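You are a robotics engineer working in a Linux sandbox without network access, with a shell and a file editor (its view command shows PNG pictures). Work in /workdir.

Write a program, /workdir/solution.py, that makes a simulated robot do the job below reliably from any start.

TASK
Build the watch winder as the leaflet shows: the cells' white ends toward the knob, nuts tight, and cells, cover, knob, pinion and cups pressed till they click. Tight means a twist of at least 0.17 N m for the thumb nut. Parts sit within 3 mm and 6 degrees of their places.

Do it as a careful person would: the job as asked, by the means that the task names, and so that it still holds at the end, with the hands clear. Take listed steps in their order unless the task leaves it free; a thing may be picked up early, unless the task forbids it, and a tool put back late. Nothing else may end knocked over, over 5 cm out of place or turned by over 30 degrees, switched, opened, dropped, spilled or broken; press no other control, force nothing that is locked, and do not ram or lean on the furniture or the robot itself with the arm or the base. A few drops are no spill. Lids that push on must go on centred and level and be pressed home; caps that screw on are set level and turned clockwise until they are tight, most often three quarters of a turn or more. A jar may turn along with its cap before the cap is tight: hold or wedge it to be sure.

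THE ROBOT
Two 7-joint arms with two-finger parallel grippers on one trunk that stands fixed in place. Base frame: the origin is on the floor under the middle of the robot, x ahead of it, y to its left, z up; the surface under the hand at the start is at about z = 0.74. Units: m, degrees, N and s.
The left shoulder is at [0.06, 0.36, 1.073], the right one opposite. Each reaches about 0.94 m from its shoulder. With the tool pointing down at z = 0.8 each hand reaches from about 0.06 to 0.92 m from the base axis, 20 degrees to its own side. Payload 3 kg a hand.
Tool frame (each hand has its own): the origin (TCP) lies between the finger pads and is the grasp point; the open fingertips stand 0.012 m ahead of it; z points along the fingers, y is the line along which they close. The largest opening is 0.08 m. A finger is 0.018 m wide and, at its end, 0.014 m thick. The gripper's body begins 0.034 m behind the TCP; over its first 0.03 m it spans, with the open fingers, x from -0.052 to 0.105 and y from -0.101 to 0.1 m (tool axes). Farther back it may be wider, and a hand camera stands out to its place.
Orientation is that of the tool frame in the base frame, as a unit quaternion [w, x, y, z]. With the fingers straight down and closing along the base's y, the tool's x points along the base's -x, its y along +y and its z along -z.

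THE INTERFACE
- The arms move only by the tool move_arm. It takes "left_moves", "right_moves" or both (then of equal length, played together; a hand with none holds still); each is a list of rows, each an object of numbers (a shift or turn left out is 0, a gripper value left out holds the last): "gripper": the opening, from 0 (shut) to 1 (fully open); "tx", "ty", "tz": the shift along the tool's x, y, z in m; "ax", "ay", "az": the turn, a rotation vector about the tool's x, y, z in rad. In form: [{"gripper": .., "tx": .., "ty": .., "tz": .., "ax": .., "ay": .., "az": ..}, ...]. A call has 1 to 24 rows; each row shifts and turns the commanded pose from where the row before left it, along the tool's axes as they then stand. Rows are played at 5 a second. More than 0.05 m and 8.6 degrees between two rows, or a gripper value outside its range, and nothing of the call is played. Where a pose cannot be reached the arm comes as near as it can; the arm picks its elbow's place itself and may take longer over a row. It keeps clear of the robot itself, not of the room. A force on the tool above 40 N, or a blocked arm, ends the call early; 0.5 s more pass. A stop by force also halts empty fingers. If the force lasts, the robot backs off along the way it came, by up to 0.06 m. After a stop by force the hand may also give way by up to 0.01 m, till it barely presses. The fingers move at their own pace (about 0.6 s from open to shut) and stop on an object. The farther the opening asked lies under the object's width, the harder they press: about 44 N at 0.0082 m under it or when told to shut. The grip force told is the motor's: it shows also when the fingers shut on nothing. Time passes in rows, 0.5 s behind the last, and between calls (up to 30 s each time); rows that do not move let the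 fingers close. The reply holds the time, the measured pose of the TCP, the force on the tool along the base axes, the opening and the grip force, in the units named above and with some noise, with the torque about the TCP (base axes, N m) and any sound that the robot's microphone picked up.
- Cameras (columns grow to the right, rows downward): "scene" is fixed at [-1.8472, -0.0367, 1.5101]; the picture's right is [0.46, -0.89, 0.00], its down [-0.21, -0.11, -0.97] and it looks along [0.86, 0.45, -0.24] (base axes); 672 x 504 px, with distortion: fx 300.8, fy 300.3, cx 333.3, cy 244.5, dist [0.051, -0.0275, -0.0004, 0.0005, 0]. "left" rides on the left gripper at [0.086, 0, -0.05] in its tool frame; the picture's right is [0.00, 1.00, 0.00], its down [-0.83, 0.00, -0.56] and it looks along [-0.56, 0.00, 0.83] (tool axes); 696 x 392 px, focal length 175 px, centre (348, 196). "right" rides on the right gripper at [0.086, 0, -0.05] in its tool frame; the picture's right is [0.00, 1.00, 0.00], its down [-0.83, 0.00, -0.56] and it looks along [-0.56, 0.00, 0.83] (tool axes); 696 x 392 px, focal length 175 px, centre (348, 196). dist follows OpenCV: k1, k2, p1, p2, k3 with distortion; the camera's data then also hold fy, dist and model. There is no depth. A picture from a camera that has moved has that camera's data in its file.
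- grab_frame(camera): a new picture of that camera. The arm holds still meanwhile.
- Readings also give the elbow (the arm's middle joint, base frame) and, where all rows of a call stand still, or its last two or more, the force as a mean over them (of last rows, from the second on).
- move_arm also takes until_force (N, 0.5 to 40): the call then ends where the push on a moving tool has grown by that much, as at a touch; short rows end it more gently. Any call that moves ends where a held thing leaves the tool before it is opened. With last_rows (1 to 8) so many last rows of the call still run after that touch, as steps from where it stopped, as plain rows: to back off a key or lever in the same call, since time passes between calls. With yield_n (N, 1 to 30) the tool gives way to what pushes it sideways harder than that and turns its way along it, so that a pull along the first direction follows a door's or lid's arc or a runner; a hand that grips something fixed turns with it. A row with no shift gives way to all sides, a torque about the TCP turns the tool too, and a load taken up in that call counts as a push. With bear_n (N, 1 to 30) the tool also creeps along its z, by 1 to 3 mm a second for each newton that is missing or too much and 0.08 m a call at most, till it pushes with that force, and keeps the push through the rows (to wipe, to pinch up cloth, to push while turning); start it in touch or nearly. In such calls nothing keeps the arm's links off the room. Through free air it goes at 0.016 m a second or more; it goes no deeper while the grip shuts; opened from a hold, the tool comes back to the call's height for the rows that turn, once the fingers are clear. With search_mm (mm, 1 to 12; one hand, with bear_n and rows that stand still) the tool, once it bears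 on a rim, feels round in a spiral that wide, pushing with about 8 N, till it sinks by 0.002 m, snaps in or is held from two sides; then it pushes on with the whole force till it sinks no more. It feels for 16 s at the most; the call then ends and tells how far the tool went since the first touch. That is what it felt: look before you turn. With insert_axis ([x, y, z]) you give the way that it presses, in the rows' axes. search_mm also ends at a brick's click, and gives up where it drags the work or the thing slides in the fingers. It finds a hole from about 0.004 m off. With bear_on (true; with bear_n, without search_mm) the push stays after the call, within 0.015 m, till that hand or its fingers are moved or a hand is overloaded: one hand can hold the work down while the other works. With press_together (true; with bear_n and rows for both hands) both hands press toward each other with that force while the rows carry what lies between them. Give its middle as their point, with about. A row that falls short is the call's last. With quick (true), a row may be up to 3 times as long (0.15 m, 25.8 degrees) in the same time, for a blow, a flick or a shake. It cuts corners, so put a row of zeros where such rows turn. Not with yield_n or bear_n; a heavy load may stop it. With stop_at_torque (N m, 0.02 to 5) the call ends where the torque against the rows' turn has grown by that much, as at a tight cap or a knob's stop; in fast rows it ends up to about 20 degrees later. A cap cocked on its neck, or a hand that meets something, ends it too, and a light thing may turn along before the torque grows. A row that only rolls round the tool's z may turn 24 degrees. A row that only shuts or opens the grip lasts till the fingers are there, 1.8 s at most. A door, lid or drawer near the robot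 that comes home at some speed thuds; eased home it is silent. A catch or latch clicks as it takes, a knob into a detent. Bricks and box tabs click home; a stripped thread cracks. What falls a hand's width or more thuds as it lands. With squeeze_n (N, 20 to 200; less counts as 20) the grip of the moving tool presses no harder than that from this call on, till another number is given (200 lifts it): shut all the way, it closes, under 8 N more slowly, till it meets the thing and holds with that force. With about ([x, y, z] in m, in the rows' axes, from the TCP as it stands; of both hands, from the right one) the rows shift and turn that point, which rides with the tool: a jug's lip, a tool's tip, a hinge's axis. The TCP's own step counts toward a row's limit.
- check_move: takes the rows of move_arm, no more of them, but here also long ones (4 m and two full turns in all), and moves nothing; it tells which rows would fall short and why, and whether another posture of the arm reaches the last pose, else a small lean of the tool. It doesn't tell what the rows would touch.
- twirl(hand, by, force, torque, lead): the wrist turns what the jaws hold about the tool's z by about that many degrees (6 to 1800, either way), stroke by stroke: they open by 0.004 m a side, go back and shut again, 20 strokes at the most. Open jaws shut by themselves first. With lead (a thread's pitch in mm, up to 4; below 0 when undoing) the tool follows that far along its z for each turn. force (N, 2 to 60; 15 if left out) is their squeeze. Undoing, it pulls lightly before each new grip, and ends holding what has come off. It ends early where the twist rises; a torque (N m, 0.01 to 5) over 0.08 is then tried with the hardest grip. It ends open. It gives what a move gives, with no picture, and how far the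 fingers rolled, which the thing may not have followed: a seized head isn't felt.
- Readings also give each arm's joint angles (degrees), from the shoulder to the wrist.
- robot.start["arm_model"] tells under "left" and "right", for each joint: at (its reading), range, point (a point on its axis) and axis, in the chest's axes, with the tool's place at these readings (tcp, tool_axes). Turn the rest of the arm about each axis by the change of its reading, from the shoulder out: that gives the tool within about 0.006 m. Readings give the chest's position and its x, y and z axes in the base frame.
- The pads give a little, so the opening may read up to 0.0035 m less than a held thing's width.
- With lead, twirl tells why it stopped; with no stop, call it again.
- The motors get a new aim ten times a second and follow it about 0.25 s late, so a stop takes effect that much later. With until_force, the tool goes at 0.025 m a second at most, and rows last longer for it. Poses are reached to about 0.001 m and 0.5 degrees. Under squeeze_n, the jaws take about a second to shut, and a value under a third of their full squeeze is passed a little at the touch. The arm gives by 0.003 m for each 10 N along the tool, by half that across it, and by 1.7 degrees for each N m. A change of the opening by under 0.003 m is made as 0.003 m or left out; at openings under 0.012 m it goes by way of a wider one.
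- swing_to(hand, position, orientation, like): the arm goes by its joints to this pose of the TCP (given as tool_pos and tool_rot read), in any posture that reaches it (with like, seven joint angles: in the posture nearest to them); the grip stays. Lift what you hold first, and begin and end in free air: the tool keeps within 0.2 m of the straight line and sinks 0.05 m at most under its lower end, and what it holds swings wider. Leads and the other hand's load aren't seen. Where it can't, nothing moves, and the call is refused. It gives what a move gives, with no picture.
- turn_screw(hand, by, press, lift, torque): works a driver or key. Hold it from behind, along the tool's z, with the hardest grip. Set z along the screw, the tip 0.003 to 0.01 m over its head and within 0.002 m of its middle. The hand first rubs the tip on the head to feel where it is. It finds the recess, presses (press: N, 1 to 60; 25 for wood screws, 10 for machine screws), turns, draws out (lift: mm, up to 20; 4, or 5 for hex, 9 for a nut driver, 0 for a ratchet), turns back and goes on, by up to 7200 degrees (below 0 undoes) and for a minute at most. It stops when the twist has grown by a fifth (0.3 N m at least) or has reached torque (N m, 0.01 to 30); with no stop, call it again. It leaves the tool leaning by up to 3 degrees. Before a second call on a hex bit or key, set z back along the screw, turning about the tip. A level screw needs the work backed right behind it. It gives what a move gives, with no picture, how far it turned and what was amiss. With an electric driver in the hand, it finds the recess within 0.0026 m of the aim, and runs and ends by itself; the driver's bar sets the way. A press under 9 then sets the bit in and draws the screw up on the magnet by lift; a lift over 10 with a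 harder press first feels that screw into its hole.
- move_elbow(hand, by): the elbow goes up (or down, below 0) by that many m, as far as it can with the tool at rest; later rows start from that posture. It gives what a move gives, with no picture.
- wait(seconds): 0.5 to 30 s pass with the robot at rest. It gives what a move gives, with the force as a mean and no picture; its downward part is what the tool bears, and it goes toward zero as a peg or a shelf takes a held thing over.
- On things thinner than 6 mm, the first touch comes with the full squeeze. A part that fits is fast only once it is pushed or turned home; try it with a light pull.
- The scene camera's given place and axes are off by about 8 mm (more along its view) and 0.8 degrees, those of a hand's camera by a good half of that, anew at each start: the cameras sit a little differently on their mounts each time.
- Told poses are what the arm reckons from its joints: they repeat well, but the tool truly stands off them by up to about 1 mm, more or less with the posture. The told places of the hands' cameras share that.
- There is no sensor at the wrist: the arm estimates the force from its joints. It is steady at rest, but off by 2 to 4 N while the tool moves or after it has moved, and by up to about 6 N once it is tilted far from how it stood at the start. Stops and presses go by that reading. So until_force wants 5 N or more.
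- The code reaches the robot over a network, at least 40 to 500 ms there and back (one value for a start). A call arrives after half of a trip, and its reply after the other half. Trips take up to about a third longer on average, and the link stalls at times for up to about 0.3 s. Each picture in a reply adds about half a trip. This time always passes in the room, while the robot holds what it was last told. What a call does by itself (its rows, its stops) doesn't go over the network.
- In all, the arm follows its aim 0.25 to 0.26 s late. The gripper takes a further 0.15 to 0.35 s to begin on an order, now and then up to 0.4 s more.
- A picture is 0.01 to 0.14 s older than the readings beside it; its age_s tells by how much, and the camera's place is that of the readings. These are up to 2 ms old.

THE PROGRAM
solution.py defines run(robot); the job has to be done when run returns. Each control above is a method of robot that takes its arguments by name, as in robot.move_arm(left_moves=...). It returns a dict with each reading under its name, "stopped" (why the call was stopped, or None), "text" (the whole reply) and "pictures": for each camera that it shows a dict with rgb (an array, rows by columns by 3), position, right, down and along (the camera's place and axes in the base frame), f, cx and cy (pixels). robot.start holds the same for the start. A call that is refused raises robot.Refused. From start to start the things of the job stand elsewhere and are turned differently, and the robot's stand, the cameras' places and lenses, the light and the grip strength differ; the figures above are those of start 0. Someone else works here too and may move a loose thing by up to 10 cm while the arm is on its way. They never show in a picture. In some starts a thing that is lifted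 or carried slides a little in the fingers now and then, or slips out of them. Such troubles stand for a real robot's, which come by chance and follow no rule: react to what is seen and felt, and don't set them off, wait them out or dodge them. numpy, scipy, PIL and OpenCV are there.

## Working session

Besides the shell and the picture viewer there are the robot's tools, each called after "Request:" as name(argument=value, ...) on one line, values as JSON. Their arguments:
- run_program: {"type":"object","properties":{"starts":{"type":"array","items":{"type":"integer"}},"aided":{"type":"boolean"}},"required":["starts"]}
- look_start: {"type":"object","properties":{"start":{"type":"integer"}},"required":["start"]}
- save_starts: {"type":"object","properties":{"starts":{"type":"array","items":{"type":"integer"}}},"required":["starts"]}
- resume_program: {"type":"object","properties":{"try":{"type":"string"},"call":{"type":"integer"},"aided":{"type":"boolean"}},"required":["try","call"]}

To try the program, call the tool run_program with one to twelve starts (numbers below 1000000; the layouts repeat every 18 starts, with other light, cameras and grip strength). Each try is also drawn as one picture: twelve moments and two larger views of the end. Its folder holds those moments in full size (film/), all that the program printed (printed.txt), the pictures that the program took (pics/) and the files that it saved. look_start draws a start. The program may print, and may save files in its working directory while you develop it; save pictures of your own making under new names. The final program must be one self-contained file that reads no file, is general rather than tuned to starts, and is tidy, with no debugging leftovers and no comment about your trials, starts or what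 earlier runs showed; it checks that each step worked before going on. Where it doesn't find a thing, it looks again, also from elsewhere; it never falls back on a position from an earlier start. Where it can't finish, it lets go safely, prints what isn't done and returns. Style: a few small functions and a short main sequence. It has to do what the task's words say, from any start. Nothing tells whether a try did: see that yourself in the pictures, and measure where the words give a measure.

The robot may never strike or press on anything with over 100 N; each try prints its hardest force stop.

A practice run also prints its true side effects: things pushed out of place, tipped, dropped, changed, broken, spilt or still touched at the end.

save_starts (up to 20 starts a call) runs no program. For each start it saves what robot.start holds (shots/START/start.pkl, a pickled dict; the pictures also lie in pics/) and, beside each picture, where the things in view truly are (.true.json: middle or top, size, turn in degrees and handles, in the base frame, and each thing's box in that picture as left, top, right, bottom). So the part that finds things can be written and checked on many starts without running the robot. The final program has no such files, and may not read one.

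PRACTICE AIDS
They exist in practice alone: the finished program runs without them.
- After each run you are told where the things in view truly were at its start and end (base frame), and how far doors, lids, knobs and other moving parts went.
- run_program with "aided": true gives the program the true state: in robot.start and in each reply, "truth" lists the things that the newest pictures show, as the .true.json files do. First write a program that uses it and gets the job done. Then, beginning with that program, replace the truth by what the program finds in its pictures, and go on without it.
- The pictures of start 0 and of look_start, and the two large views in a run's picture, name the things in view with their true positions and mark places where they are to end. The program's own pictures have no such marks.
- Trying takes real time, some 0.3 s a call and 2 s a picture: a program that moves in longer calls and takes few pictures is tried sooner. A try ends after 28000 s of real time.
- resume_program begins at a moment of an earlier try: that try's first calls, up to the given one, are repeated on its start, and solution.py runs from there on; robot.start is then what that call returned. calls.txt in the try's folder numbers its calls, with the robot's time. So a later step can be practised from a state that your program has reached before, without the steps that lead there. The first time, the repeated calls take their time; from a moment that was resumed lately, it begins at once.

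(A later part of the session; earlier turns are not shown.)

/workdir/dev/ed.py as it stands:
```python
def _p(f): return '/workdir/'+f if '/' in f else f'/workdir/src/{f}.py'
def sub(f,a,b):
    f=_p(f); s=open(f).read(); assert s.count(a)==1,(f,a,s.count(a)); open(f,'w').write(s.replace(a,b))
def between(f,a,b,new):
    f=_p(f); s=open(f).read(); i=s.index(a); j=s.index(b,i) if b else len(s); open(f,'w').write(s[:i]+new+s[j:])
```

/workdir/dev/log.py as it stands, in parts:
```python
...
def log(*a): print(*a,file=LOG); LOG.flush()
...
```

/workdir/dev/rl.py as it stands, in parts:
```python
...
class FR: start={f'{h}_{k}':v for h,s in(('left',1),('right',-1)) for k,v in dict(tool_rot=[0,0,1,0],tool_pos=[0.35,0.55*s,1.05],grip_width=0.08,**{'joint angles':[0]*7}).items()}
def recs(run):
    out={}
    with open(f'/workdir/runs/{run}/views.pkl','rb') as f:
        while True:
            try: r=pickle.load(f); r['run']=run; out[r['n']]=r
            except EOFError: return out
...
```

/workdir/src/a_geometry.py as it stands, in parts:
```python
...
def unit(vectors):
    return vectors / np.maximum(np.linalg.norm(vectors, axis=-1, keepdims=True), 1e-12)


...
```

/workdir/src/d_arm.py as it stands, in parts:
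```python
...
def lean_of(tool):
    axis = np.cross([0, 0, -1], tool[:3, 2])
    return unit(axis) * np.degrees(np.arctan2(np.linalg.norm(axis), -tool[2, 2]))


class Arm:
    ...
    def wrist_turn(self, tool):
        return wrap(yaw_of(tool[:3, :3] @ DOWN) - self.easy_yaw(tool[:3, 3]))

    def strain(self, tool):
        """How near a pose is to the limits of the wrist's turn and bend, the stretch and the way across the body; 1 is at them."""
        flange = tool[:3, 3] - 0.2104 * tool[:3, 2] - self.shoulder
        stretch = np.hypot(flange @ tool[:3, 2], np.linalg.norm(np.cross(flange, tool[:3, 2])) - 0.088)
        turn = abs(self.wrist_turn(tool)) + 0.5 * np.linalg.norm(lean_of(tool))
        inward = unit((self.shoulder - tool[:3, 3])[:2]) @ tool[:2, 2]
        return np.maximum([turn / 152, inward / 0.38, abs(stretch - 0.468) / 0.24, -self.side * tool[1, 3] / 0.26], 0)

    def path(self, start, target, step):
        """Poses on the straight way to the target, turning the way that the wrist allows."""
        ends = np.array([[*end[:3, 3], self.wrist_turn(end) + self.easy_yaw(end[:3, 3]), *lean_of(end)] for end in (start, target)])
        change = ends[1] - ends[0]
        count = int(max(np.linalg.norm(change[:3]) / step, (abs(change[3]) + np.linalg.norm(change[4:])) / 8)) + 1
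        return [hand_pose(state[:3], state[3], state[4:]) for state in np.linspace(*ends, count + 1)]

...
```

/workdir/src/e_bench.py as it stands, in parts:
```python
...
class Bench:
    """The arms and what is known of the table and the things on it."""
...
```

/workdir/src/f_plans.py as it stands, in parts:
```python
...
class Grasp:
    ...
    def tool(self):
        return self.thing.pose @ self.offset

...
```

```bash
cd /workdir/dev; python3 - <<'E'
from ed import *
between('d_arm','''        flange = tool[:3, 3]''','    def path(','''        flange = tool[:3, 3] - 0.2104 * tool[:3, 2] - self.shoulder
        across, along = np.linalg.norm(np.cross(flange, tool[:3, 2])) - 0.088, flange @ tool[:3, 2]
        stretch = np.hypot(across, along)
        bend = np.degrees(np.arctan2(across, along) - np.arccos(min((stretch ** 2 + 0.0476) / (0.7856 * stretch), 1))) - 12
        turn = abs(self.wrist_turn(tool)) + 0.5 * np.linalg.norm(lean_of(tool))
        inward = unit((self.shoulder - tool[:3, 3])[:2]) @ tool[:2, 2]
        return np.maximum([turn / 152, (30 - bend) / 58, inward / 0.38, abs(stretch - 0.468) / 0.24, -self.side * tool[1, 3] / 0.26], 0)

''')
E
cat > j6.py <<'E'
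from rl import *
import re
out=[]
for d in glob.glob('/workdir/runs/03[02]_*')+glob.glob('/workdir/runs/029_*'):
    run=os.path.basename(d); R=recs(run); j={}; b=Bench(FR())
    for l in open(d+'/log.txt'):
        x=re.search(r'^    #(\d+) \S+ ([lr]) .* j (\[.*?\])',l)
        if x: j[x[2]]=eval(x[3])
        x=re.search(r'^    #(\d+) look (.)',l)
        if x and x[2] in j and int(x[1]) in R:
            r=R[int(x[1])]; s=b.arms[x[2]=='r'].strain(r['tool'])[1]
            if s>0: out.append([30-58*s,j[x[2]][5],j[x[2]][4],np.linalg.norm(lean_of(r['tool']))])
o=np.array(out); print(len(o))
for lo,hi in((0,10),(10,25),(25,50),(50,120)):
    m=(abs(o[:,2])>=lo)&(abs(o[:,2])<hi)&(o[:,0]<0)
    if m.any(): e=o[m,1]-o[m,0]; print(lo,m.sum(),e.mean().round(1),e.min().round(1),e.max().round(1))
print(o[np.argsort(o[:,0])[:40:3]])
E
python3 j6.py; grep -h -E 'FAKE.*bridge|INSPECT.*bridge' ../runs/032_start{9,10}/log.txt | cut -c1-220
```

```text
1119
0 4 -0.2 -0.5 0.0
10 7 -0.2 -0.7 0.2
25 14 -1.8 -4.1 1.9
50 22 21.4 -9.5 61.0
[[ -31.15   35.   -128.     35.48]
 [ -28.92  -33.    -31.     34.98]
 [ -28.82  -32.    -29.     34.92]
 [ -28.12  -31.     28.     34.95]
 [ -23.09    7.   -130.     41.94]
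 [ -19.04    0.   -128.     35.32]
 [ -18.49  -19.    -16.     34.88]
 [ -18.2     0.   -124.     34.94]
 [ -18.06  -18.    -16.     34.86]
 [ -16.05    6.    109.     52.46]
 [ -14.99   46.   -112.     51.8 ]
 [ -11.59    4.     97.     34.93]
 [ -10.53  -11.    -31.     34.98]
 [  -9.86  -10.    -20.     34.88]]
  FAKE left the tool bridge [ 446.5 -132.6  809.3   -0.2    0.2  -91.6]
 INSPECT 492 507 bridge [ 446.5 -132.6] -> bridge [ 408.8 -123.   740.8   -0.4   -0.1   88.1] true [ 1.  -0.1 -0.8] h 6 dyaw -0 tilt 0
  FAKE left the tool bridge [ 434.9 -170.8  821.8   -0.2    0.2  -96.8]
 INSPECT 895 907 bridge [ 434.9 -170.8] -> bridge [ 397.1 -187.5  749.4    7.8   -4.    82.8] true [-1.  -2.3 -9.2] h 25 dyaw -0 tilt 8
```

```bash
cd /workdir; ls; ls src dev; wc -l src/*
```

```text
dev
pics
runs
shots
solution.py
src
start0
tools_truth.py
truth_all.txt
dev:
L.sh
b1.py
b2.py
b2b.py
b3.py
b4.py
build.sh
cal1.py
cal16r.npy
cal2.py
col.pkl
col.py
dl.py
e6.sh
ed.py
efit.py
ev.sh
fd.py
i1.py
i2.py
i3.py
i4.py
i5.py
i6.py
i7.py
i8.py
i9.py
j6.py
lay_0.pkl
lay_1.pkl
lay_10.pkl
lay_11.pkl
lay_13.pkl
lay_14.pkl
lay_17.pkl
lay_2.pkl
lay_3.pkl
lay_4.pkl
lay_5.pkl
lay_7.pkl
log.py
m2.py
maps.py
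meas.py
mounts.pkl
o1.py
o10.py
o11.py
o12.py
o13.py
o2.py
o3.py
o4.py
o5.py
o6.py
o7.py
o8.py
o9.py
p.out
p1.py
p2.py
p3.py
p4.py
p5.py
plot.py
post.py
q1.py
q2.py
r1.py
r2.py
r3.py
r4.py
r5.py
r6.py
r7.py
r8.py
rl.py
s1.py
s2.py
s3.py
s4.py
s5.py
s6.py
s7.py
s8.py
s9.py
sm.sh
t1.py
t2.py
t3.py
t4.py
t_stock.py
tri.py
v.py
v2.py
w1.py
w10.py
w2.py
w3.py
w4.py
w5.py
w6.py
w7.py
w8.py
w9.py
x0.py
x1.py
x2.py
x3.py
x4.py
x5.py
x6.py
x7.py
xlib.py

src:
a_geometry.py
b_parts.py
c_edges.py
c_search.py
d_arm.py
e_bench.py
f_plans.py
g_steps.py
  132 src/a_geometry.py
  174 src/b_parts.py
  124 src/c_edges.py
  154 src/c_search.py
  140 src/d_arm.py
  252 src/e_bench.py
  153 src/f_plans.py
  305 src/g_steps.py
 1434 total
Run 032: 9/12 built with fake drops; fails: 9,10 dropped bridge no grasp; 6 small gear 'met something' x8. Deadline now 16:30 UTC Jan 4
```

```bash
cd /workdir; cat src/a_geometry.py src/b_parts.py
```

```text
"""Builds the watch winder in the order of its leaflet, guided by the hand cameras, force and sound."""
import itertools
from dataclasses import dataclass
from functools import lru_cache

import cv2
import numpy as np
from numpy.lib.stride_tricks import sliding_window_view
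from scipy.ndimage import median_filter
from scipy.spatial import cKDTree
from scipy.spatial.transform import Rotation
from scipy.stats import siegelslopes

MM = 0.001
TABLE = 0.74
DOWN = np.diag([-1.0, 1.0, -1.0])


class Trouble(Exception):
    """A step did not work."""


# ---------------------------------------------------------------- poses and solids

def pose(position=(0, 0, 0), yaw=0.0, turn=None):
    """A 4 x 4 pose from a position and a yaw in degrees, or a rotation matrix."""
    result = np.eye(4)
    result[:3, :3] = Rotation.from_euler("z", yaw, degrees=True).as_matrix() if turn is None else turn
    result[:3, 3] = position
    return result


def carry(frame, points):
    return np.asarray(points) @ frame[:3, :3].T + frame[:3, 3]


def yaw_of(frame):
    return np.degrees(np.arctan2(frame[1, 0] - frame[0, 1], frame[0, 0] + frame[1, 1]))


def raised(frame, height):
    return pose((0, 0, height)) @ frame


def at_height(frame, height):
    return raised(frame, height - frame[2, 3])


def apart(first, second):
    """The level distance between two poses."""
    return np.linalg.norm((first - second)[:2, 3])


def wrap(angle, period=360):
    return (angle + period / 2) % period - period / 2


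def unit(vectors):
    return vectors / np.maximum(np.linalg.norm(vectors, axis=-1, keepdims=True), 1e-12)


class Solid:
    """A convex solid between two rings of corners (mm), with points along its edges.

    `edges` says which of them a camera can make out: l(ow ring), h(igh ring), s(ides).
    """

    def __init__(self, low, high, edges="lhs"):
        low, high = np.array(low, float) * MM, np.array(high, float) * MM
        self.corners = np.vstack([low, high])
        along = np.roll(low, -1, 0) - low
        top = unit(np.cross(along[0], along[1]))
        sides = unit(np.cross(along, high - low))
        self.normals = np.vstack([sides, -top, top])
        self.offsets = (self.normals * np.vstack([low, low[0], high[0]])).sum(1)
        rows = []
        for i in range(len(low)):
            lines = {"l": (low[i - 1], low[i], -top, True), "h": (high[i - 1], high[i], top, True),
                     "s": (low[i], high[i], sides[i], len(low) < 8)}
            for start, end, face, sharp in (lines[key] for key in edges):
                count = int(np.clip(np.linalg.norm(end - start) / (2 * MM), 1, 60))
                rows += [[*(start + (end - start) * (k + 0.5) / count), *unit(end - start), *sides[i - 1], *face, sharp]
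                         for k in range(count)]
        self.edges = np.array(rows).reshape(-1, 13)
        lines = zip([*low, *high, *low], [*np.roll(low, 1, 0), *np.roll(high, 1, 0), *high])
        self.cloud = np.vstack([self.corners.mean(0), *[np.linspace(a, b, int(np.linalg.norm(b - a) / (10 * MM)) + 1, False) for a, b in lines]])

    def moved(self, frame, edges="lhs"):
        return Solid(*np.split(carry(frame, self.corners) / MM, 2), edges)

    def holds(self, points, margin):
        return (points @ self.normals.T < self.offsets + margin).all(-1)

    def hides(self, points, eye, margin):
        """Whether the lines from the points to the eye pass through the solid."""
        gap = self.offsets + margin - points @ self.normals.T
        rate = (eye - points) @ self.normals.T
        reach = gap / np.where(abs(rate) < 1e-12, 1e-12, rate)
        enter = np.where(rate < 0, reach, 0).max(1)
        leave = np.where(rate >= 0, reach, 1).min(1)
        return enter < leave


def box(length, width, z0, z1, x=0, y=0, edges="lhs"):
    ring = [(x + a * length / 2, y + b * width / 2) for a, b in ((1, -1), (1, 1), (-1, 1), (-1, -1))]
    return Solid([(*c, z0) for c in ring], [(*c, z1) for c in ring], edges)


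def circle(diameter):
    angles = np.linspace(0, 2 * np.pi, 40 if diameter > 20 else 24, endpoint=False)
    return np.stack([np.cos(angles), np.sin(angles)], 1) * diameter / 2


def disc(diameter, z0, z1, x=0, y=0, edges="lhs"):
    ring = circle(diameter) + (x, y)
    return Solid([(*c, z0) for c in ring], [(*c, z1) for c in ring], edges)


def mark(diameter, z, x=0, y=0):
    """The rim of a hole or dial in a top face."""
    return disc(diameter, z - 0.01, z, x, y, "h")


def bore(diameter):
    """The rim of a hole in the underside."""
    return disc(diameter, 0, 0.01, edges="l")


def rod(diameter, x0, x1):
    """A cylinder that lies along x."""
    ring = circle(diameter) + (0, diameter / 2)
    return Solid([(x0, *c) for c in ring], [(x1, *c) for c in ring])


# ---------------------------------------------------------------- the things of the job

@dataclass(eq=False)
class Kind:
    """A shape, its colours from above, the turn after which it repeats (0: round) and the TCP's height in a grasp."""

    name: str
    solids: list
    patches: list = ()
    period: int = 0
    grip: float = 0
    shiny: bool = False
    tilt: float = 0

    def __post_init__(self):
        self.upright, self.postures = self, [self]
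        self.edges = np.vstack([solid.edges for solid in self.solids])
        self.corners = np.vstack([solid.corners for solid in self.solids])
        self.cloud = np.vstack([solid.cloud for solid in self.solids])
        self.size = np.linalg.norm(self.corners, axis=1).max()
        self.height = self.corners[:, 2].max()
        self.stress = np.float32([1, 1, 0.1 if self.shiny else 0.5])
        self.middle = (self.corners.min(0) + self.corners.max(0)) / 2
        self.round = bool(self.patches) and len(self.patches[0][1].corners) > 8 and self.tilt % 180 == 0

    def width(self, axis):
        """The width that fingers meet when they close along the axis."""
        return np.ptp(np.vstack([s.corners for s in self.solids if s.corners[:, 2].max() > (self.grip - 12) * MM]) @ axis)


@dataclass(eq=False)
class Thing:
    kind: Kind
    pose: np.ndarray
    halo: float = -0.15 * MM  # how far beyond its faces it counts as hiding others

    @property
    def place(self):
        return self.pose[:3, 3]

    @property
    def perched(self):
        """Whether it lies on or against something else than it was laid out on."""
        return self.kind is not BRIDGE and (self.place[2] > TABLE + 2 * MM or self.pose[2, 2] < 0.998)

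    def hides(self, points, eye):
        inverse = np.linalg.inv(self.pose)
        points, eye = carry(inverse, points), carry(inverse, eye)
        hidden = np.zeros(len(points), bool)
        if (np.linalg.norm(np.cross(unit(eye - points), eye), axis=1) < self.kind.size).any():
            for solid in self.kind.solids:
                hidden |= solid.hides(points, eye, self.halo)
        return hidden

    def touches(self, other, margin):
        if np.linalg.norm(self.place - other.place) > self.kind.size + other.kind.size + margin:
            return False
        for outer, inner in ((self, other), (other, self)):
            points = carry(np.linalg.inv(outer.pose) @ inner.pose, inner.kind.cloud)
            points = points[np.linalg.norm(points, axis=1) < outer.kind.size + margin]
            if len(points) and any(solid.holds(points, margin).any() for solid in outer.kind.solids):
                return True
        return False


@lru_cache
def hand_shape(opening):
    """The gripper in the tool's frame, at an opening in whole mm."""
    solids = [HOUSING.solids[0]]
    for side in (1, -1):
        rings = [[(x * wide, side * opening / 2 + (side + y) * thick / 2, z) for x, y in ((1, -1), (1, 1), (-1, 1), (-1, -1))]
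                 for wide, thick, z in ((13, 30, -34), (10, 15, 13))]
        solids.append(Solid(*rings, edges=""))
    return Kind("hand", solids)


def add_toppled(kind, *tilts, yaw=0, period=360):
    """Adds the ways in which a kind lies after tipping about x, each with its origin under its widest part."""
    for tilt in tilts:
        turn = pose(turn=Rotation.from_euler("zx", (yaw, tilt), degrees=True).as_matrix())
        waist = carry(turn, (0, 0, min(kind.solids[0].corners[-1, 2] - 2 * MM, 14.5 * MM)))
        turn[:3, 3] = 0, -waist[1], -carry(turn, kind.corners)[:, 2].min()
        lying = Kind(kind.name, [solid.moved(turn) for solid in kind.solids], [(colour, solid.moved(turn)) for colour, solid in kind.patches],
                     kind.period if tilt == 180 else period, max(15, (waist[2] + turn[2, 3]) / MM), kind.shiny, tilt)
        lying.upright = kind
        kind.postures.append(lying)


def mirrored(make):
    return [make(side) for side in (1, -1)]


# Colours beside the table's, as logarithms: red over green, green over blue, lightness.
DARK, BLACK, STEEL, CREAM = (0.15, 0.1, -0.9), (0.1, 0.1, -1.2), (0.14, 0.11, 0.15), (0.17, 0.18, 0.3)
GOLD, BROWN, WOOD, WINE = (0.35, 0.82, -0.15), (0.48, 0.34, -0.53), (0.4, 0.48, -0.1), (0.68, 0.04, -0.86)
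RED, GREEN, BLUE = (0.95, 0.27, -0.3), (-0.38, 0.4, -0.36), (0.0, -0.15, -0.25)

CAMERA_PROFILE = (-53, -100), (-53, -46), (-43, -33), (72, -33), (104, -55), (107, -100)
HOUSING = Kind("gripper and camera", [box(70, 210, -100, -33, edges=""),
                                      Solid(*[[(x, y, z) for x, z in CAMERA_PROFILE] for y in (-27, 27)], edges="")])
BASE = Kind("base", [box(223.9, 110, 3.7, 21.7),
                     *mirrored(lambda s: disc(6, 22, 70, 98 * s, 20, "")),
                     *mirrored(lambda s: disc(14, 22, 36, 52 * s, 20, "")),
                     *mirrored(lambda s: disc(6, 36, 58, 52 * s, 20, "")),
                     *mirrored(lambda s: disc(6, 22, 45, 17.5 * s, 20, "")),
                     *mirrored(lambda s: box(4, 21, 22, 36, 57 * s, -38, "")),
                     box(6, 21, 22, 36, 0, -38, ""), box(110, 21, 22, 24, 0, -38, ""), disc(6, 22, 32, 86, -38, "")],
            [(DARK, box(224, 110, 0, 22)), ((0.1, 0.1, -0.2), box(116, 21, 0, 22, 0, -38))], 360, 24)
SHOULDERS = mirrored(lambda s: mark(14, 36, 52 * s, 20))
FITTINGS = Kind("fittings of the base", [*SHOULDERS, box(21, 25, 21.6, 21.7, 0, 20, "h"), box(118, 21, 22, 24, 0, -38, "h"),
                                         *mirrored(lambda s: box(4, 21, 22, 36, 57 * s, -38, "h"))])
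BASE_IN_DETAIL = Kind("base", [*BASE.solids, *SHOULDERS, *mirrored(lambda s: mark(5, 70, 98 * s, 20)),
                               *mirrored(lambda s: mark(6, 58, 52 * s, 20))])
CELL = Kind("cell", [rod(13.7, -24.5, 12.5), rod(13.7, 12.5, 24.3)],
            [(GREEN, box(49, 14, 0, 8)), (CREAM, box(12, 14, 0, 8, 18.5))], 360, 13)
COVER = Kind("cover", [box(124.8, 28.3, 0, 20.3)], [(BROWN, box(125, 28, 0, 20))], 180, 20)
KNOB = Kind("knob", [disc(24, 0, 14, edges="lh"), disc(21.5, 14, 16, edges="h"), bore(7)], [(STEEL, disc(23, 0, 16))], 0, 18, shiny=True)
MOTOR = Kind("motor", [box(20, 24, 0, 21.5, edges=""), box(20, 24, 21.5, 25, edges="h"), disc(3, 25, 38, edges="")],
             [(STEEL, box(20, 24, 0, 25)), (RED, box(20, 24, 21.5, 25))], 180, 30)
PINION = Kind("pinion", [disc(16.4, 0, 8), disc(12, 8, 14, edges="hs"), mark(3, 14), bore(3)], [(RED, disc(16, 0, 10))], 0, 13.5)
SMALL_GEAR = Kind("small gear", [disc(20, 0, 5), disc(12, 5, 13, edges="hs"), mark(4, 13), bore(4)],
                  [(CREAM, disc(18, 0, 9)), ((0.15, 0.15, -0.2), mark(4, 13))], 0, 19)
LARGE_GEAR = Kind("large gear", [disc(48.6, 0, 5), disc(15.3, 5, 23, edges="s"), disc(9.6, 23, 32, edges="hs")],
                  [(GOLD, disc(48, 0, 5))], 0, 22)
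SPACER = Kind("spacer", [disc(16, 0, 29), mark(7.7, 29), bore(7.7)], [(STEEL, disc(16, 0, 29)), (BLACK, mark(7.7, 29))], 0, 27)
BRIDGE = Kind("bridge", [box(215.8, 31.7, 0, 6), box(60.4, 18.4, 5.99, 6, edges="h"),
                         *mirrored(lambda s: mark(7.4, 6, 98 * s)), *mirrored(lambda s: mark(17.7, 6, 52 * s))],
              [(GOLD, box(216, 32, 0, 20)), (BROWN, box(60, 18, 0, 6))], 180, 13)
NUT = Kind("thumb nut", [disc(23.8, 4, 13), disc(12, 0, 4, edges="l"), mark(6.2, 13), bore(6.2)],
           [(GOLD, disc(24, 0, 13)), (DARK, mark(6, 13))], 0, 14)
CUP = Kind("cup", [disc(57.8, 2, 27), mark(53, 27)], [(WINE, disc(58, 0, 20))], 0, 24)
WATCH = [disc(51.7, 0, 23, edges="ls"), disc(46, 23, 25, edges="h"), disc(38, 26, 37, edges="h"), mark(34.4, 37)]
GOLD_WATCH = Kind("gold watch", WATCH, [((0.2, 0.35, 0.05), disc(50, 0, 33)), (CREAM, disc(33, 0, 33))], 360, 30)
SILVER_WATCH = Kind("silver watch", WATCH, [((0.17, 0.18, 0), disc(50, 0, 35)), (BLUE, disc(33, 0, 35))], 360, 30)
CELL_REST = Kind("cell rest", [box(132, 28, 0, 7.8), *[box(6, 4, 7.8, 13, x, y, "") for x in (-56, -18, 18, 56) for y in (-9.7, 9.7)]],
                 [(WOOD, box(132, 28, 0, 8))], 180)
BRIDGE_REST = Kind("bridge rest", [box(162, 50, 0, 5), *mirrored(lambda s: box(14, 58, 0, 14, 72 * s))])
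LEAFLET = Kind("leaflet", [Solid([(193, -226, 0), (193, 226, 0), (-3, 226, 0), (-3, -226, 0)],
                                 [(97, -226, 265), (97, 226, 265), (93, 226, 265), (93, -226, 265)])])
WATCHES, SUPPORTS = (GOLD_WATCH, SILVER_WATCH), (BASE, CELL_REST, BRIDGE_REST, BRIDGE, COVER)
for part, tilts in ((KNOB, (90, 180)), (MOTOR, (90,)), (PINION, (103, 180, 90)), (SMALL_GEAR, (112, 180)), (LARGE_GEAR, (123,)),
                    (NUT, (90, 180)), (CUP, (90, 180))):
    add_toppled(part, *tilts)
add_toppled(SPACER, 90, period=180)
add_toppled(MOTOR, 90, yaw=90)
PARTS = [BRIDGE, COVER, CUP, LARGE_GEAR, GOLD_WATCH, SILVER_WATCH, CELL, MOTOR, NUT, PINION, SPACER, SMALL_GEAR, KNOB]


@dataclass(eq=False)
class Seat:
    """A part's place on the base (mm) and, as heights over that place, where its guide begins and where it first bears."""

    kind: Kind
    place: tuple
    guide: float
    stop: float = 0
    click: float = 0  # where a fingertip presses it till it clicks

    def on(self, base):
        return base @ pose(np.array(self.place) * MM)


SEATS = [*mirrored(lambda s: Seat(CELL, (29 * s, -38, 25), 10, 5.5, 14)),
         Seat(KNOB, (86, -38, 22), 10, 1.3, 16), Seat(COVER, (0, -38, 22), 15, 1.3, 21),
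         Seat(MOTOR, (0, 20, 8), 14), Seat(PINION, (0, 20, 35), 11, 1.3, 14),
         *mirrored(lambda s: Seat(SMALL_GEAR, (17.5 * s, 20, 36), 9.5)),
         *mirrored(lambda s: Seat(LARGE_GEAR, (52 * s, 20, 36), 22.5)),
         *mirrored(lambda s: Seat(SPACER, (98 * s, 20, 22), 47.5)),
         Seat(BRIDGE, (0, 20, 51), 19),
         *mirrored(lambda s: Seat(NUT, (98 * s, 20, 57), 13, 6)),
         *mirrored(lambda s: Seat(CUP, (52 * s, 20, 59), 9, 1.3, 12)),
         Seat(GOLD_WATCH, (-52, 20, 71), 15), Seat(SILVER_WATCH, (52, 20, 71), 15)]
```

```bash
cd /workdir; cat src/c_edges.py src/c_search.py
```

```text
# ---------------------------------------------------------------- measuring by edges

class View:
    """A picture of a hand camera, with the hand as it stood."""

    def __init__(self, picture, arm):
        axes = np.stack([picture[key] for key in ("right", "down", "along")], 1)
        self.told = pose(picture["position"], turn=Rotation.from_matrix(axes).as_matrix())
        self.lens = np.array([[picture["f"], 0, picture["cx"] - 0.5], [0, picture["f"], picture["cy"] - 0.5], [0, 0, 1]])
        self.image = picture["rgb"]
        self.arm, self.tool = arm, arm.tool
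        self.hand = Thing(hand_shape(round(arm.opening / MM)), arm.tool)

    @property
    def camera(self):
        return self.told @ self.arm.mount

    def project(self, points):
        local = carry(np.linalg.inv(self.camera), points) @ self.lens.T
        return local[..., :2] / np.maximum(local[..., 2:], 1e-6)

    def frames(self, pixels, margin=4):
        return ((pixels > margin) & (pixels < np.array(self.image.shape[1::-1]) - 1 - margin)).all(-1)


def sample(image, pixels):
    pixels = np.clip(pixels, -9, 9999).astype(np.float32)
    return np.float32(cv2.remap(image, pixels[..., 0], pixels[..., 1], cv2.INTER_LINEAR, borderMode=cv2.BORDER_REPLICATE))


def outline(thing, view, blockers):
    """The edge points of a thing that the view shows, their pixels and the edges' normals there."""
    eye = view.camera[:3, 3]
    edges = thing.kind.edges
    sight = carry(np.linalg.inv(thing.pose), eye) - edges[:, :3]
    first, second = (sight * edges[:, 6:9]).sum(1) > 0, (sight * edges[:, 9:12]).sum(1) > 0
    edges = edges[(first ^ second) | (first & second & (edges[:, 12] > 0))]
    points, along = carry(thing.pose, edges[:, :3]), edges[:, 3:6] @ thing.pose[:3, :3].T
    seen = view.frames(view.project(points))
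    for other in {thing, view.hand, *blockers}:
        seen[seen] = ~other.hides(points[seen], eye)
    pixels = view.project(points[seen])
    normals = unit(view.project(points[seen] + along[seen] * 1e-4) - pixels) @ np.array([[0, -1], [1, 0]])
    return points[seen], pixels, normals


def edge_offsets(view, pixels, normals, reach):
    """How far along each normal the picture's nearest strong edge lies, and how clear it is."""
    steps = np.arange(-reach - 1, reach + 1.01, 0.25)
    lines = pixels[:, None] + normals[:, None] * steps[:, None]
    profile = sum(sample(view.image, lines + side * normals[:, None, ::-1] * (1, -1)) for side in (-0.8, 0, 0.8)) / 3
    slope = cv2.GaussianBlur(np.linalg.norm(profile[:, 6:] - profile[:, :-6], axis=2), (7, 1), 1.5)
    before, here, after, steps = slope[:, :-2], slope[:, 1:-1], slope[:, 2:], steps[4:-4]
    peaks = here * (here >= before) * (here > after)
    best = np.arange(len(pixels)), (peaks * np.exp(-0.5 * (steps / reach) ** 2)).argmax(1)
    shift = (before - after)[best] / np.minimum(2 * (before - 2 * here + after)[best], -1e-6)
    return steps[best[1]] + 0.25 * np.clip(shift, -1, 1), np.clip((peaks[best] - 5) / 20, 0, 1)


def twist(step):
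    return pose(step[:3], turn=Rotation.from_rotvec(step[3:]).as_matrix())


def edge_equations(thing, view, blockers, reach):
    """Per edge point: its offset, its clarity and how a twist of the thing or the camera moves it."""
    points, pixels, normals = outline(thing, view, blockers)
    if len(points) == 0:
        return np.zeros((0, 14))
    local = carry(np.linalg.inv(view.camera), points)
    lean = (normals * local[:, :2]).sum(1) / local[:, 2]
    by_camera = np.column_stack([normals, -lean]) * view.lens[0, 0] / local[:, 2:]
    by_thing = by_camera @ view.camera[:3, :3].T @ thing.pose[:3, :3]
    own = carry(np.linalg.inv(thing.pose), points)
    return np.column_stack([*edge_offsets(view, pixels, normals, reach), by_thing, np.cross(own, by_thing),
                            -by_camera, -np.cross(local, by_camera)])


def refine(things, views, play, blockers=(), reaches=(3, 2, 1.5), mount_play=(0, 0, 0, 0, 0, 0)):
    """Fits the things' poses, and on request the camera's mount, to the edges in the views.

    The plays are the expected errors in mm and degrees. Returns the share of edges that agree.
    """
    scale = np.tile(np.repeat([MM, np.pi / 180], 3), len(things) + 1) * np.concatenate([play] * len(things) + [mount_play])
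    moved, agreement = np.zeros(len(scale)), 0.0
    for reach in reaches:
        blocks = [np.vstack([edge_equations(thing, view, blockers, reach) for view in views]) for thing in things]
        offsets, clarity = np.vstack(blocks)[:, :2].T
        if len(offsets) < 10:
            return 0.0
        rows = np.vstack([np.hstack([np.kron(np.eye(len(things))[i], block[:, 2:8]), block[:, 8:]])
                          for i, block in enumerate(blocks)]) * scale
        step = np.zeros(len(scale))
        for width in reach * np.array([0.6, 0.4, 0.3, 0.25, 0.25, 0.25]):
            weights = clarity / (1 + ((rows @ step - offsets) / width) ** 2)
            step = np.linalg.solve(rows.T @ (rows * weights[:, None]) + np.eye(len(scale)), rows.T @ (weights * offsets) - moved)
        moved += step
        *shifts, mount_shift = (step * scale).reshape(-1, 6)
        for thing, shift in zip(things, shifts):
            thing.pose = thing.pose @ twist(shift)
        views[0].arm.mount = views[0].arm.mount @ twist(mount_shift)
        agreement = np.mean(clarity * (abs(rows @ step - offsets) < 0.8))
    return agreement


def evidence(thing, views, blockers):
    """How many more of a thing's edge points the views bear out than chance would."""
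    offsets, clarity = np.vstack([edge_equations(thing, view, blockers, 1.5) for view in views])[:, :2].T
    return (clarity * (abs(offsets) < 0.8) - 0.33).sum()


def measure(thing, views, blockers=(), reaches=(4, 2, 1.5)):
    """Fits the place of a thing that stands level at a known height; a long one could slip along its edges, so from several starts."""
    start, best, result = thing.pose, -1e6, 0.0
    for offset in [(0, 0)] + [(7, 0), (-7, 0), (0, 6), (0, -6), (14, 0), (-14, 0)] * (not thing.kind.round):
        trial = Thing(thing.kind, start @ pose(np.array([*offset, 0]) * MM))
        agreement = refine([trial], views, (3, 3, 0, 0, 0, 0 if thing.kind.round else 4), blockers, reaches)
        rating = evidence(trial, views, blockers)
        if rating > best + 0.2 * abs(best) + 8:
            thing.pose, best, result = trial.pose, rating, agreement
        if result > 0.85:
            break
    return result


# ---------------------------------------------------------------- finding by colour

class Chart:
    """Views laid over each other as if seen from straight above, in colours relative to the table's."""

    def __init__(self, views, table=None, screens=(), low=(0.24, -0.72), high=(1.02, 0.64)):
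        self.low, self.high = np.array(low), np.array(high)
        self.layers = {view: weighted_colours(view, table, screens) for view in views}

    def colours(self, height, grid):
        plane = np.array([[grid, 0, self.low[0]], [0, grid, self.low[1]], [0, 0, TABLE + height], [0, 0, 1]])
        total = sum(cv2.warpPerspective(layer, view.lens @ np.linalg.inv(view.camera)[:3] @ plane,
                                        np.int32((self.high - self.low) / grid), flags=cv2.INTER_LINEAR | cv2.WARP_INVERSE_MAP)
                    for view, layer in self.layers.items())
        return total[..., :3] / (total[..., 3:] + 1e-12), total[..., 3] > 0

    def table(self, grid=3 * MM):
        """The outline of the table top, and the leaflet: it stands where the bare top ends nearest."""
        colours, seen = self.colours(0, grid)
        bare = cv2.morphologyEx(np.uint8(seen & (np.linalg.norm(colours[..., :2], axis=2) < 0.14)), cv2.MORPH_OPEN, np.ones((5, 5)))
        rim = max(cv2.findContours(bare, cv2.RETR_EXTERNAL, cv2.CHAIN_APPROX_NONE)[0], key=cv2.contourArea)[:, 0]
        bulky = cv2.morphologyEx(1 - bare, cv2.MORPH_OPEN, np.ones((55, 55)))
        bulky[:, :int((0.55 - self.low[0]) / grid)] = 0
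        across = np.arange(rim[:, 1].min() + 20, rim[:, 1].max() - 20)
        ends = np.column_stack([(bare * (bulky.cumsum(1) == 0)).cumsum(1).argmax(1)[across], across]) * grid + self.low
        rows = int(0.42 / grid)
        foot = ends[np.convolve(ends[:, 0], np.ones(rows), "valid").argmin():][:rows]
        slope, offset = siegelslopes(foot[:, 0], foot[:, 1])
        middle = foot[:, 1].mean()
        leaflet = Thing(LEAFLET, pose((offset + slope * middle, middle, TABLE), -np.degrees(np.arctan(slope))))
        corners = cv2.boxPoints(cv2.minAreaRect(rim)) * grid + self.low
        return Solid(*[np.insert(corners, 2, z, 1) / MM for z in (0, 2)], edges=""), leaflet

    def matches(self, kind, claimed, count, level=0.0, rim=4):
        """The best places for a kind outside the claimed things, with a rim of bare table round it, as scores and things."""
        grid = 1.5 * MM if kind.round else np.clip(kind.size / 20, 3 * MM, 5 * MM)
        height = kind.middle[2] if kind.tilt else kind.patches[0][1].corners[-1, 2]
        colours = self.colours(level + height, grid)[0] * kind.stress
        planes, energy = cv2.split(colours), (colours ** 2).sum(2)
        best, turn = np.zeros((2, *energy.shape), np.float32)
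        for yaw in np.arange(0, 1 if kind.round else kind.period, np.degrees(2 * grid / kind.size)):
            paint, mask = template(kind, yaw, grid, rim)
            paint = paint * kind.stress
            overlap = sum(cv2.filter2D(plane, -1, paint[..., c]) for c, plane in enumerate(planes))
            score = 2 * overlap / ((paint ** 2).sum() + cv2.filter2D(energy, -1, mask))
            turn[score > best], best = yaw, np.maximum(best, score)
        for _ in range(count):
            for thing in claimed:
                hull = cv2.convexHull(np.int32((carry(thing.pose, thing.kind.corners)[:, :2] - self.low) / grid))
                cv2.polylines(cv2.fillConvexPoly(best, hull, 0), [hull], True, 0, int(np.ptp(kind.corners[:, 1]) * 0.8 / grid))
            row, column = np.unravel_index(best.argmax(), best.shape)
            place = *(self.low + grid * np.array([column, row])), TABLE + level + max(0, height - kind.height)
            claimed = [Thing(kind, pose(place, turn[row, column]))]
            yield best[row, column], claimed[0]

    def nearest(self, thing):
        """The views of one camera that show a thing best."""
        views = sorted(self.layers, key=lambda view: np.linalg.norm(view.camera[:3, 3] - thing.place)
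                       - view.frames(view.project(thing.place), 20))
        return [view for view in views[:4 if len(views) < 5 else 2] if view.arm is views[0].arm]

    def find(self, kind, claimed, count, least=0.25):
        """Up to so many things of a kind that match by their colours and by their edges."""
        rated = [(score * measure(thing, self.nearest(thing), reaches=(5, 3, 2, 1.5)), thing)
                 for score, thing in list(self.matches(kind, claimed, count + 4))]
        return [thing for rating, thing in sorted(rated, key=lambda pair: -pair[0])[:count] if rating > least]

    def guesses(self, kind, claimed):
        """Fits of a kind in each of its postures at the likeliest places on the table, as ratings and things."""
        rock = 2 * (kind is BRIDGE)
        for spot in [spot for posture in kind.postures for _, spot in self.matches(posture, claimed, 3)]:
            for trial in [trial for height in {TABLE, spot.place[2]} for trial in turns_of(spot.kind, at_height(spot.pose, height))]:
                views = self.nearest(trial)
                if kind in (BRIDGE, COVER):
                    measure(trial, views, claimed, (16, 12, 8, 5, 3))
                refine([trial], views, (4, 4, rock, rock, rock, 0 if trial.kind.round else 10), claimed, (8, 5, 3, 2, 1.5))
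                if not any(trial.touches(other, -3 * MM) for other in claimed):
                    yield evidence(trial, views, claimed), trial


def turns_of(kind, place):
    """A thing that lies on its side in all its turns about its middle; any other just as it is placed."""
    middle = pose(kind.middle * (1, 1, 0))
    return [Thing(kind, place @ middle @ pose(yaw=yaw) @ np.linalg.inv(middle)) for yaw in range(0, kind.period if kind.tilt % 180 else 1, 20)]


def weighted_colours(view, table, screens):
    """A view's colours times their weights, and the weights: highest straight under the camera."""
    eye = view.camera[:3, 3]
    pixels = np.indices(view.image.shape[:2])[::-1].transpose(1, 2, 0)
    rays = unit(np.insert(pixels, 2, 1, 2) @ (view.camera[:3, :3] @ np.linalg.inv(view.lens)).T)
    weight = np.float32(np.clip(-rays[..., 2], 0, 1) ** 10 / (eye[2] - TABLE) ** 2)
    if table:
        weight *= table.holds(eye + rays * (TABLE - eye[2]) / np.minimum(rays[..., 2:], -0.01), -12 * MM)
    for thing in (view.hand, *screens):
        for solid in thing.kind.solids:
            points = carry(thing.pose, solid.cloud)
            points = points[(points - eye) @ view.camera[:3, 2] > 0.01]
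            if len(points):
                hull = cv2.convexHull(np.int32(view.project(points).round()))
                cv2.polylines(cv2.fillConvexPoly(weight, hull, 0), [hull], True, 0, 4)
    spots = view.project(list(itertools.product(np.arange(0.5, 0.85, 0.01), np.arange(-0.55, 0.5, 0.01), [TABLE])))
    spots = spots[np.argsort(-sample(weight, spots[None])[0] * view.frames(spots))[:1200]]
    colours = np.log(np.float32(view.image) + 8)
    colours -= np.median(sample(colours, spots[None])[0], 0)
    return np.dstack([colours @ np.float32([[1, 0, 1 / 3], [-1, 1, 1 / 3], [0, -1, 1 / 3]]) * weight[..., None], weight])


def template(kind, yaw, grid, rim):
    """A kind's colours from above, and a mask of it with a rim of so many cells."""
    half = int(kind.size / grid) + 5
    paint = np.zeros((8 * half + 4, 8 * half + 4, 4), np.float32)
    for colour, solid in kind.patches:
        corners = carry(pose(yaw=yaw), solid.corners)[:, :2] / grid * 4 + 4 * half + 1.5
        cv2.fillConvexPoly(paint, cv2.convexHull(np.int32(corners * 16)), (*colour, 1), shift=4)
    paint = cv2.resize(paint, None, fx=0.25, fy=0.25, interpolation=cv2.INTER_AREA)
    return paint[..., :3], np.float32(cv2.distanceTransform(np.uint8(paint[..., 3] < 0.5), cv2.DIST_L2, 3) <= rim)


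def turn_to_front(base, views):
    """Turns the base end for end if its fittings are seen that way round."""
    nearest = sorted(views, key=lambda view: np.linalg.norm(view.camera[:3, 3] - base.place))[:3]
    base.pose = max((base.pose, base.pose @ pose(yaw=180)), key=lambda place: measure(Thing(FITTINGS, place), nearest, reaches=(1.5,)))


@lru_cache
def dial_patterns():
    """A dial's hands, name and hour marks at 2 px to the mm, one column for each degree of turn."""
    strokes = [((0, 0), (10.9, 7.1), 1), ((0, 0), (-7, 4.3), 1.2), ((-3.5, 5.7), (3.5, 5.7), 0.6),
               *[(12.7 * spoke, 16 * spoke, 0.6) for spoke in circle(2)[::2]]]
    inside, columns = np.hypot(*np.indices((65, 65)) - 32) < 31, []
    for yaw in range(360):
        paint = np.zeros((260, 260), np.float32)
        for *ends, strength in strokes:
            cv2.line(paint, *np.int32((ends @ pose(yaw=yaw)[:2, :2].T * 8 + 129.5) * 16), strength, 5, shift=4)
        paint = cv2.GaussianBlur(cv2.resize(paint, (65, 65), interpolation=cv2.INTER_AREA), (0, 0), 1.2)
        paint -= cv2.GaussianBlur(paint, (0, 0), 4)
        columns.append(((paint - paint[inside].mean()) * inside).ravel())
    return np.transpose(columns)


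def turn_to_crown(watch, views):
    """Sets a watch's x toward its crown, by the fine lines on its dial; tells whether that is beyond doubt."""
    across, scores = (np.indices((71, 71))[::-1].transpose(1, 2, 0) - 35) / 2, 0
    for view in views:
        grey = sample(view.image, view.project(carry(watch.pose, np.insert(across, 2, 37, 2) * MM))).sum(2)
        lines = (grey - median_filter(grey, 13)) * (1 if watch.kind is SILVER_WATCH else -1)
        lines = np.tanh(lines / (2 * lines[np.linalg.norm(across, axis=2) < 15.5].std() + 4))
        scores += (sliding_window_view(lines, (65, 65)).reshape(49, -1) @ dial_patterns()).max(0)
    yaw = scores.argmax()
    watch.pose = watch.pose @ pose(yaw=yaw)
    return scores[abs(wrap(np.arange(360) - yaw)) > 15].max() < min(0.86 * scores[yaw], scores[yaw] - 1)
```

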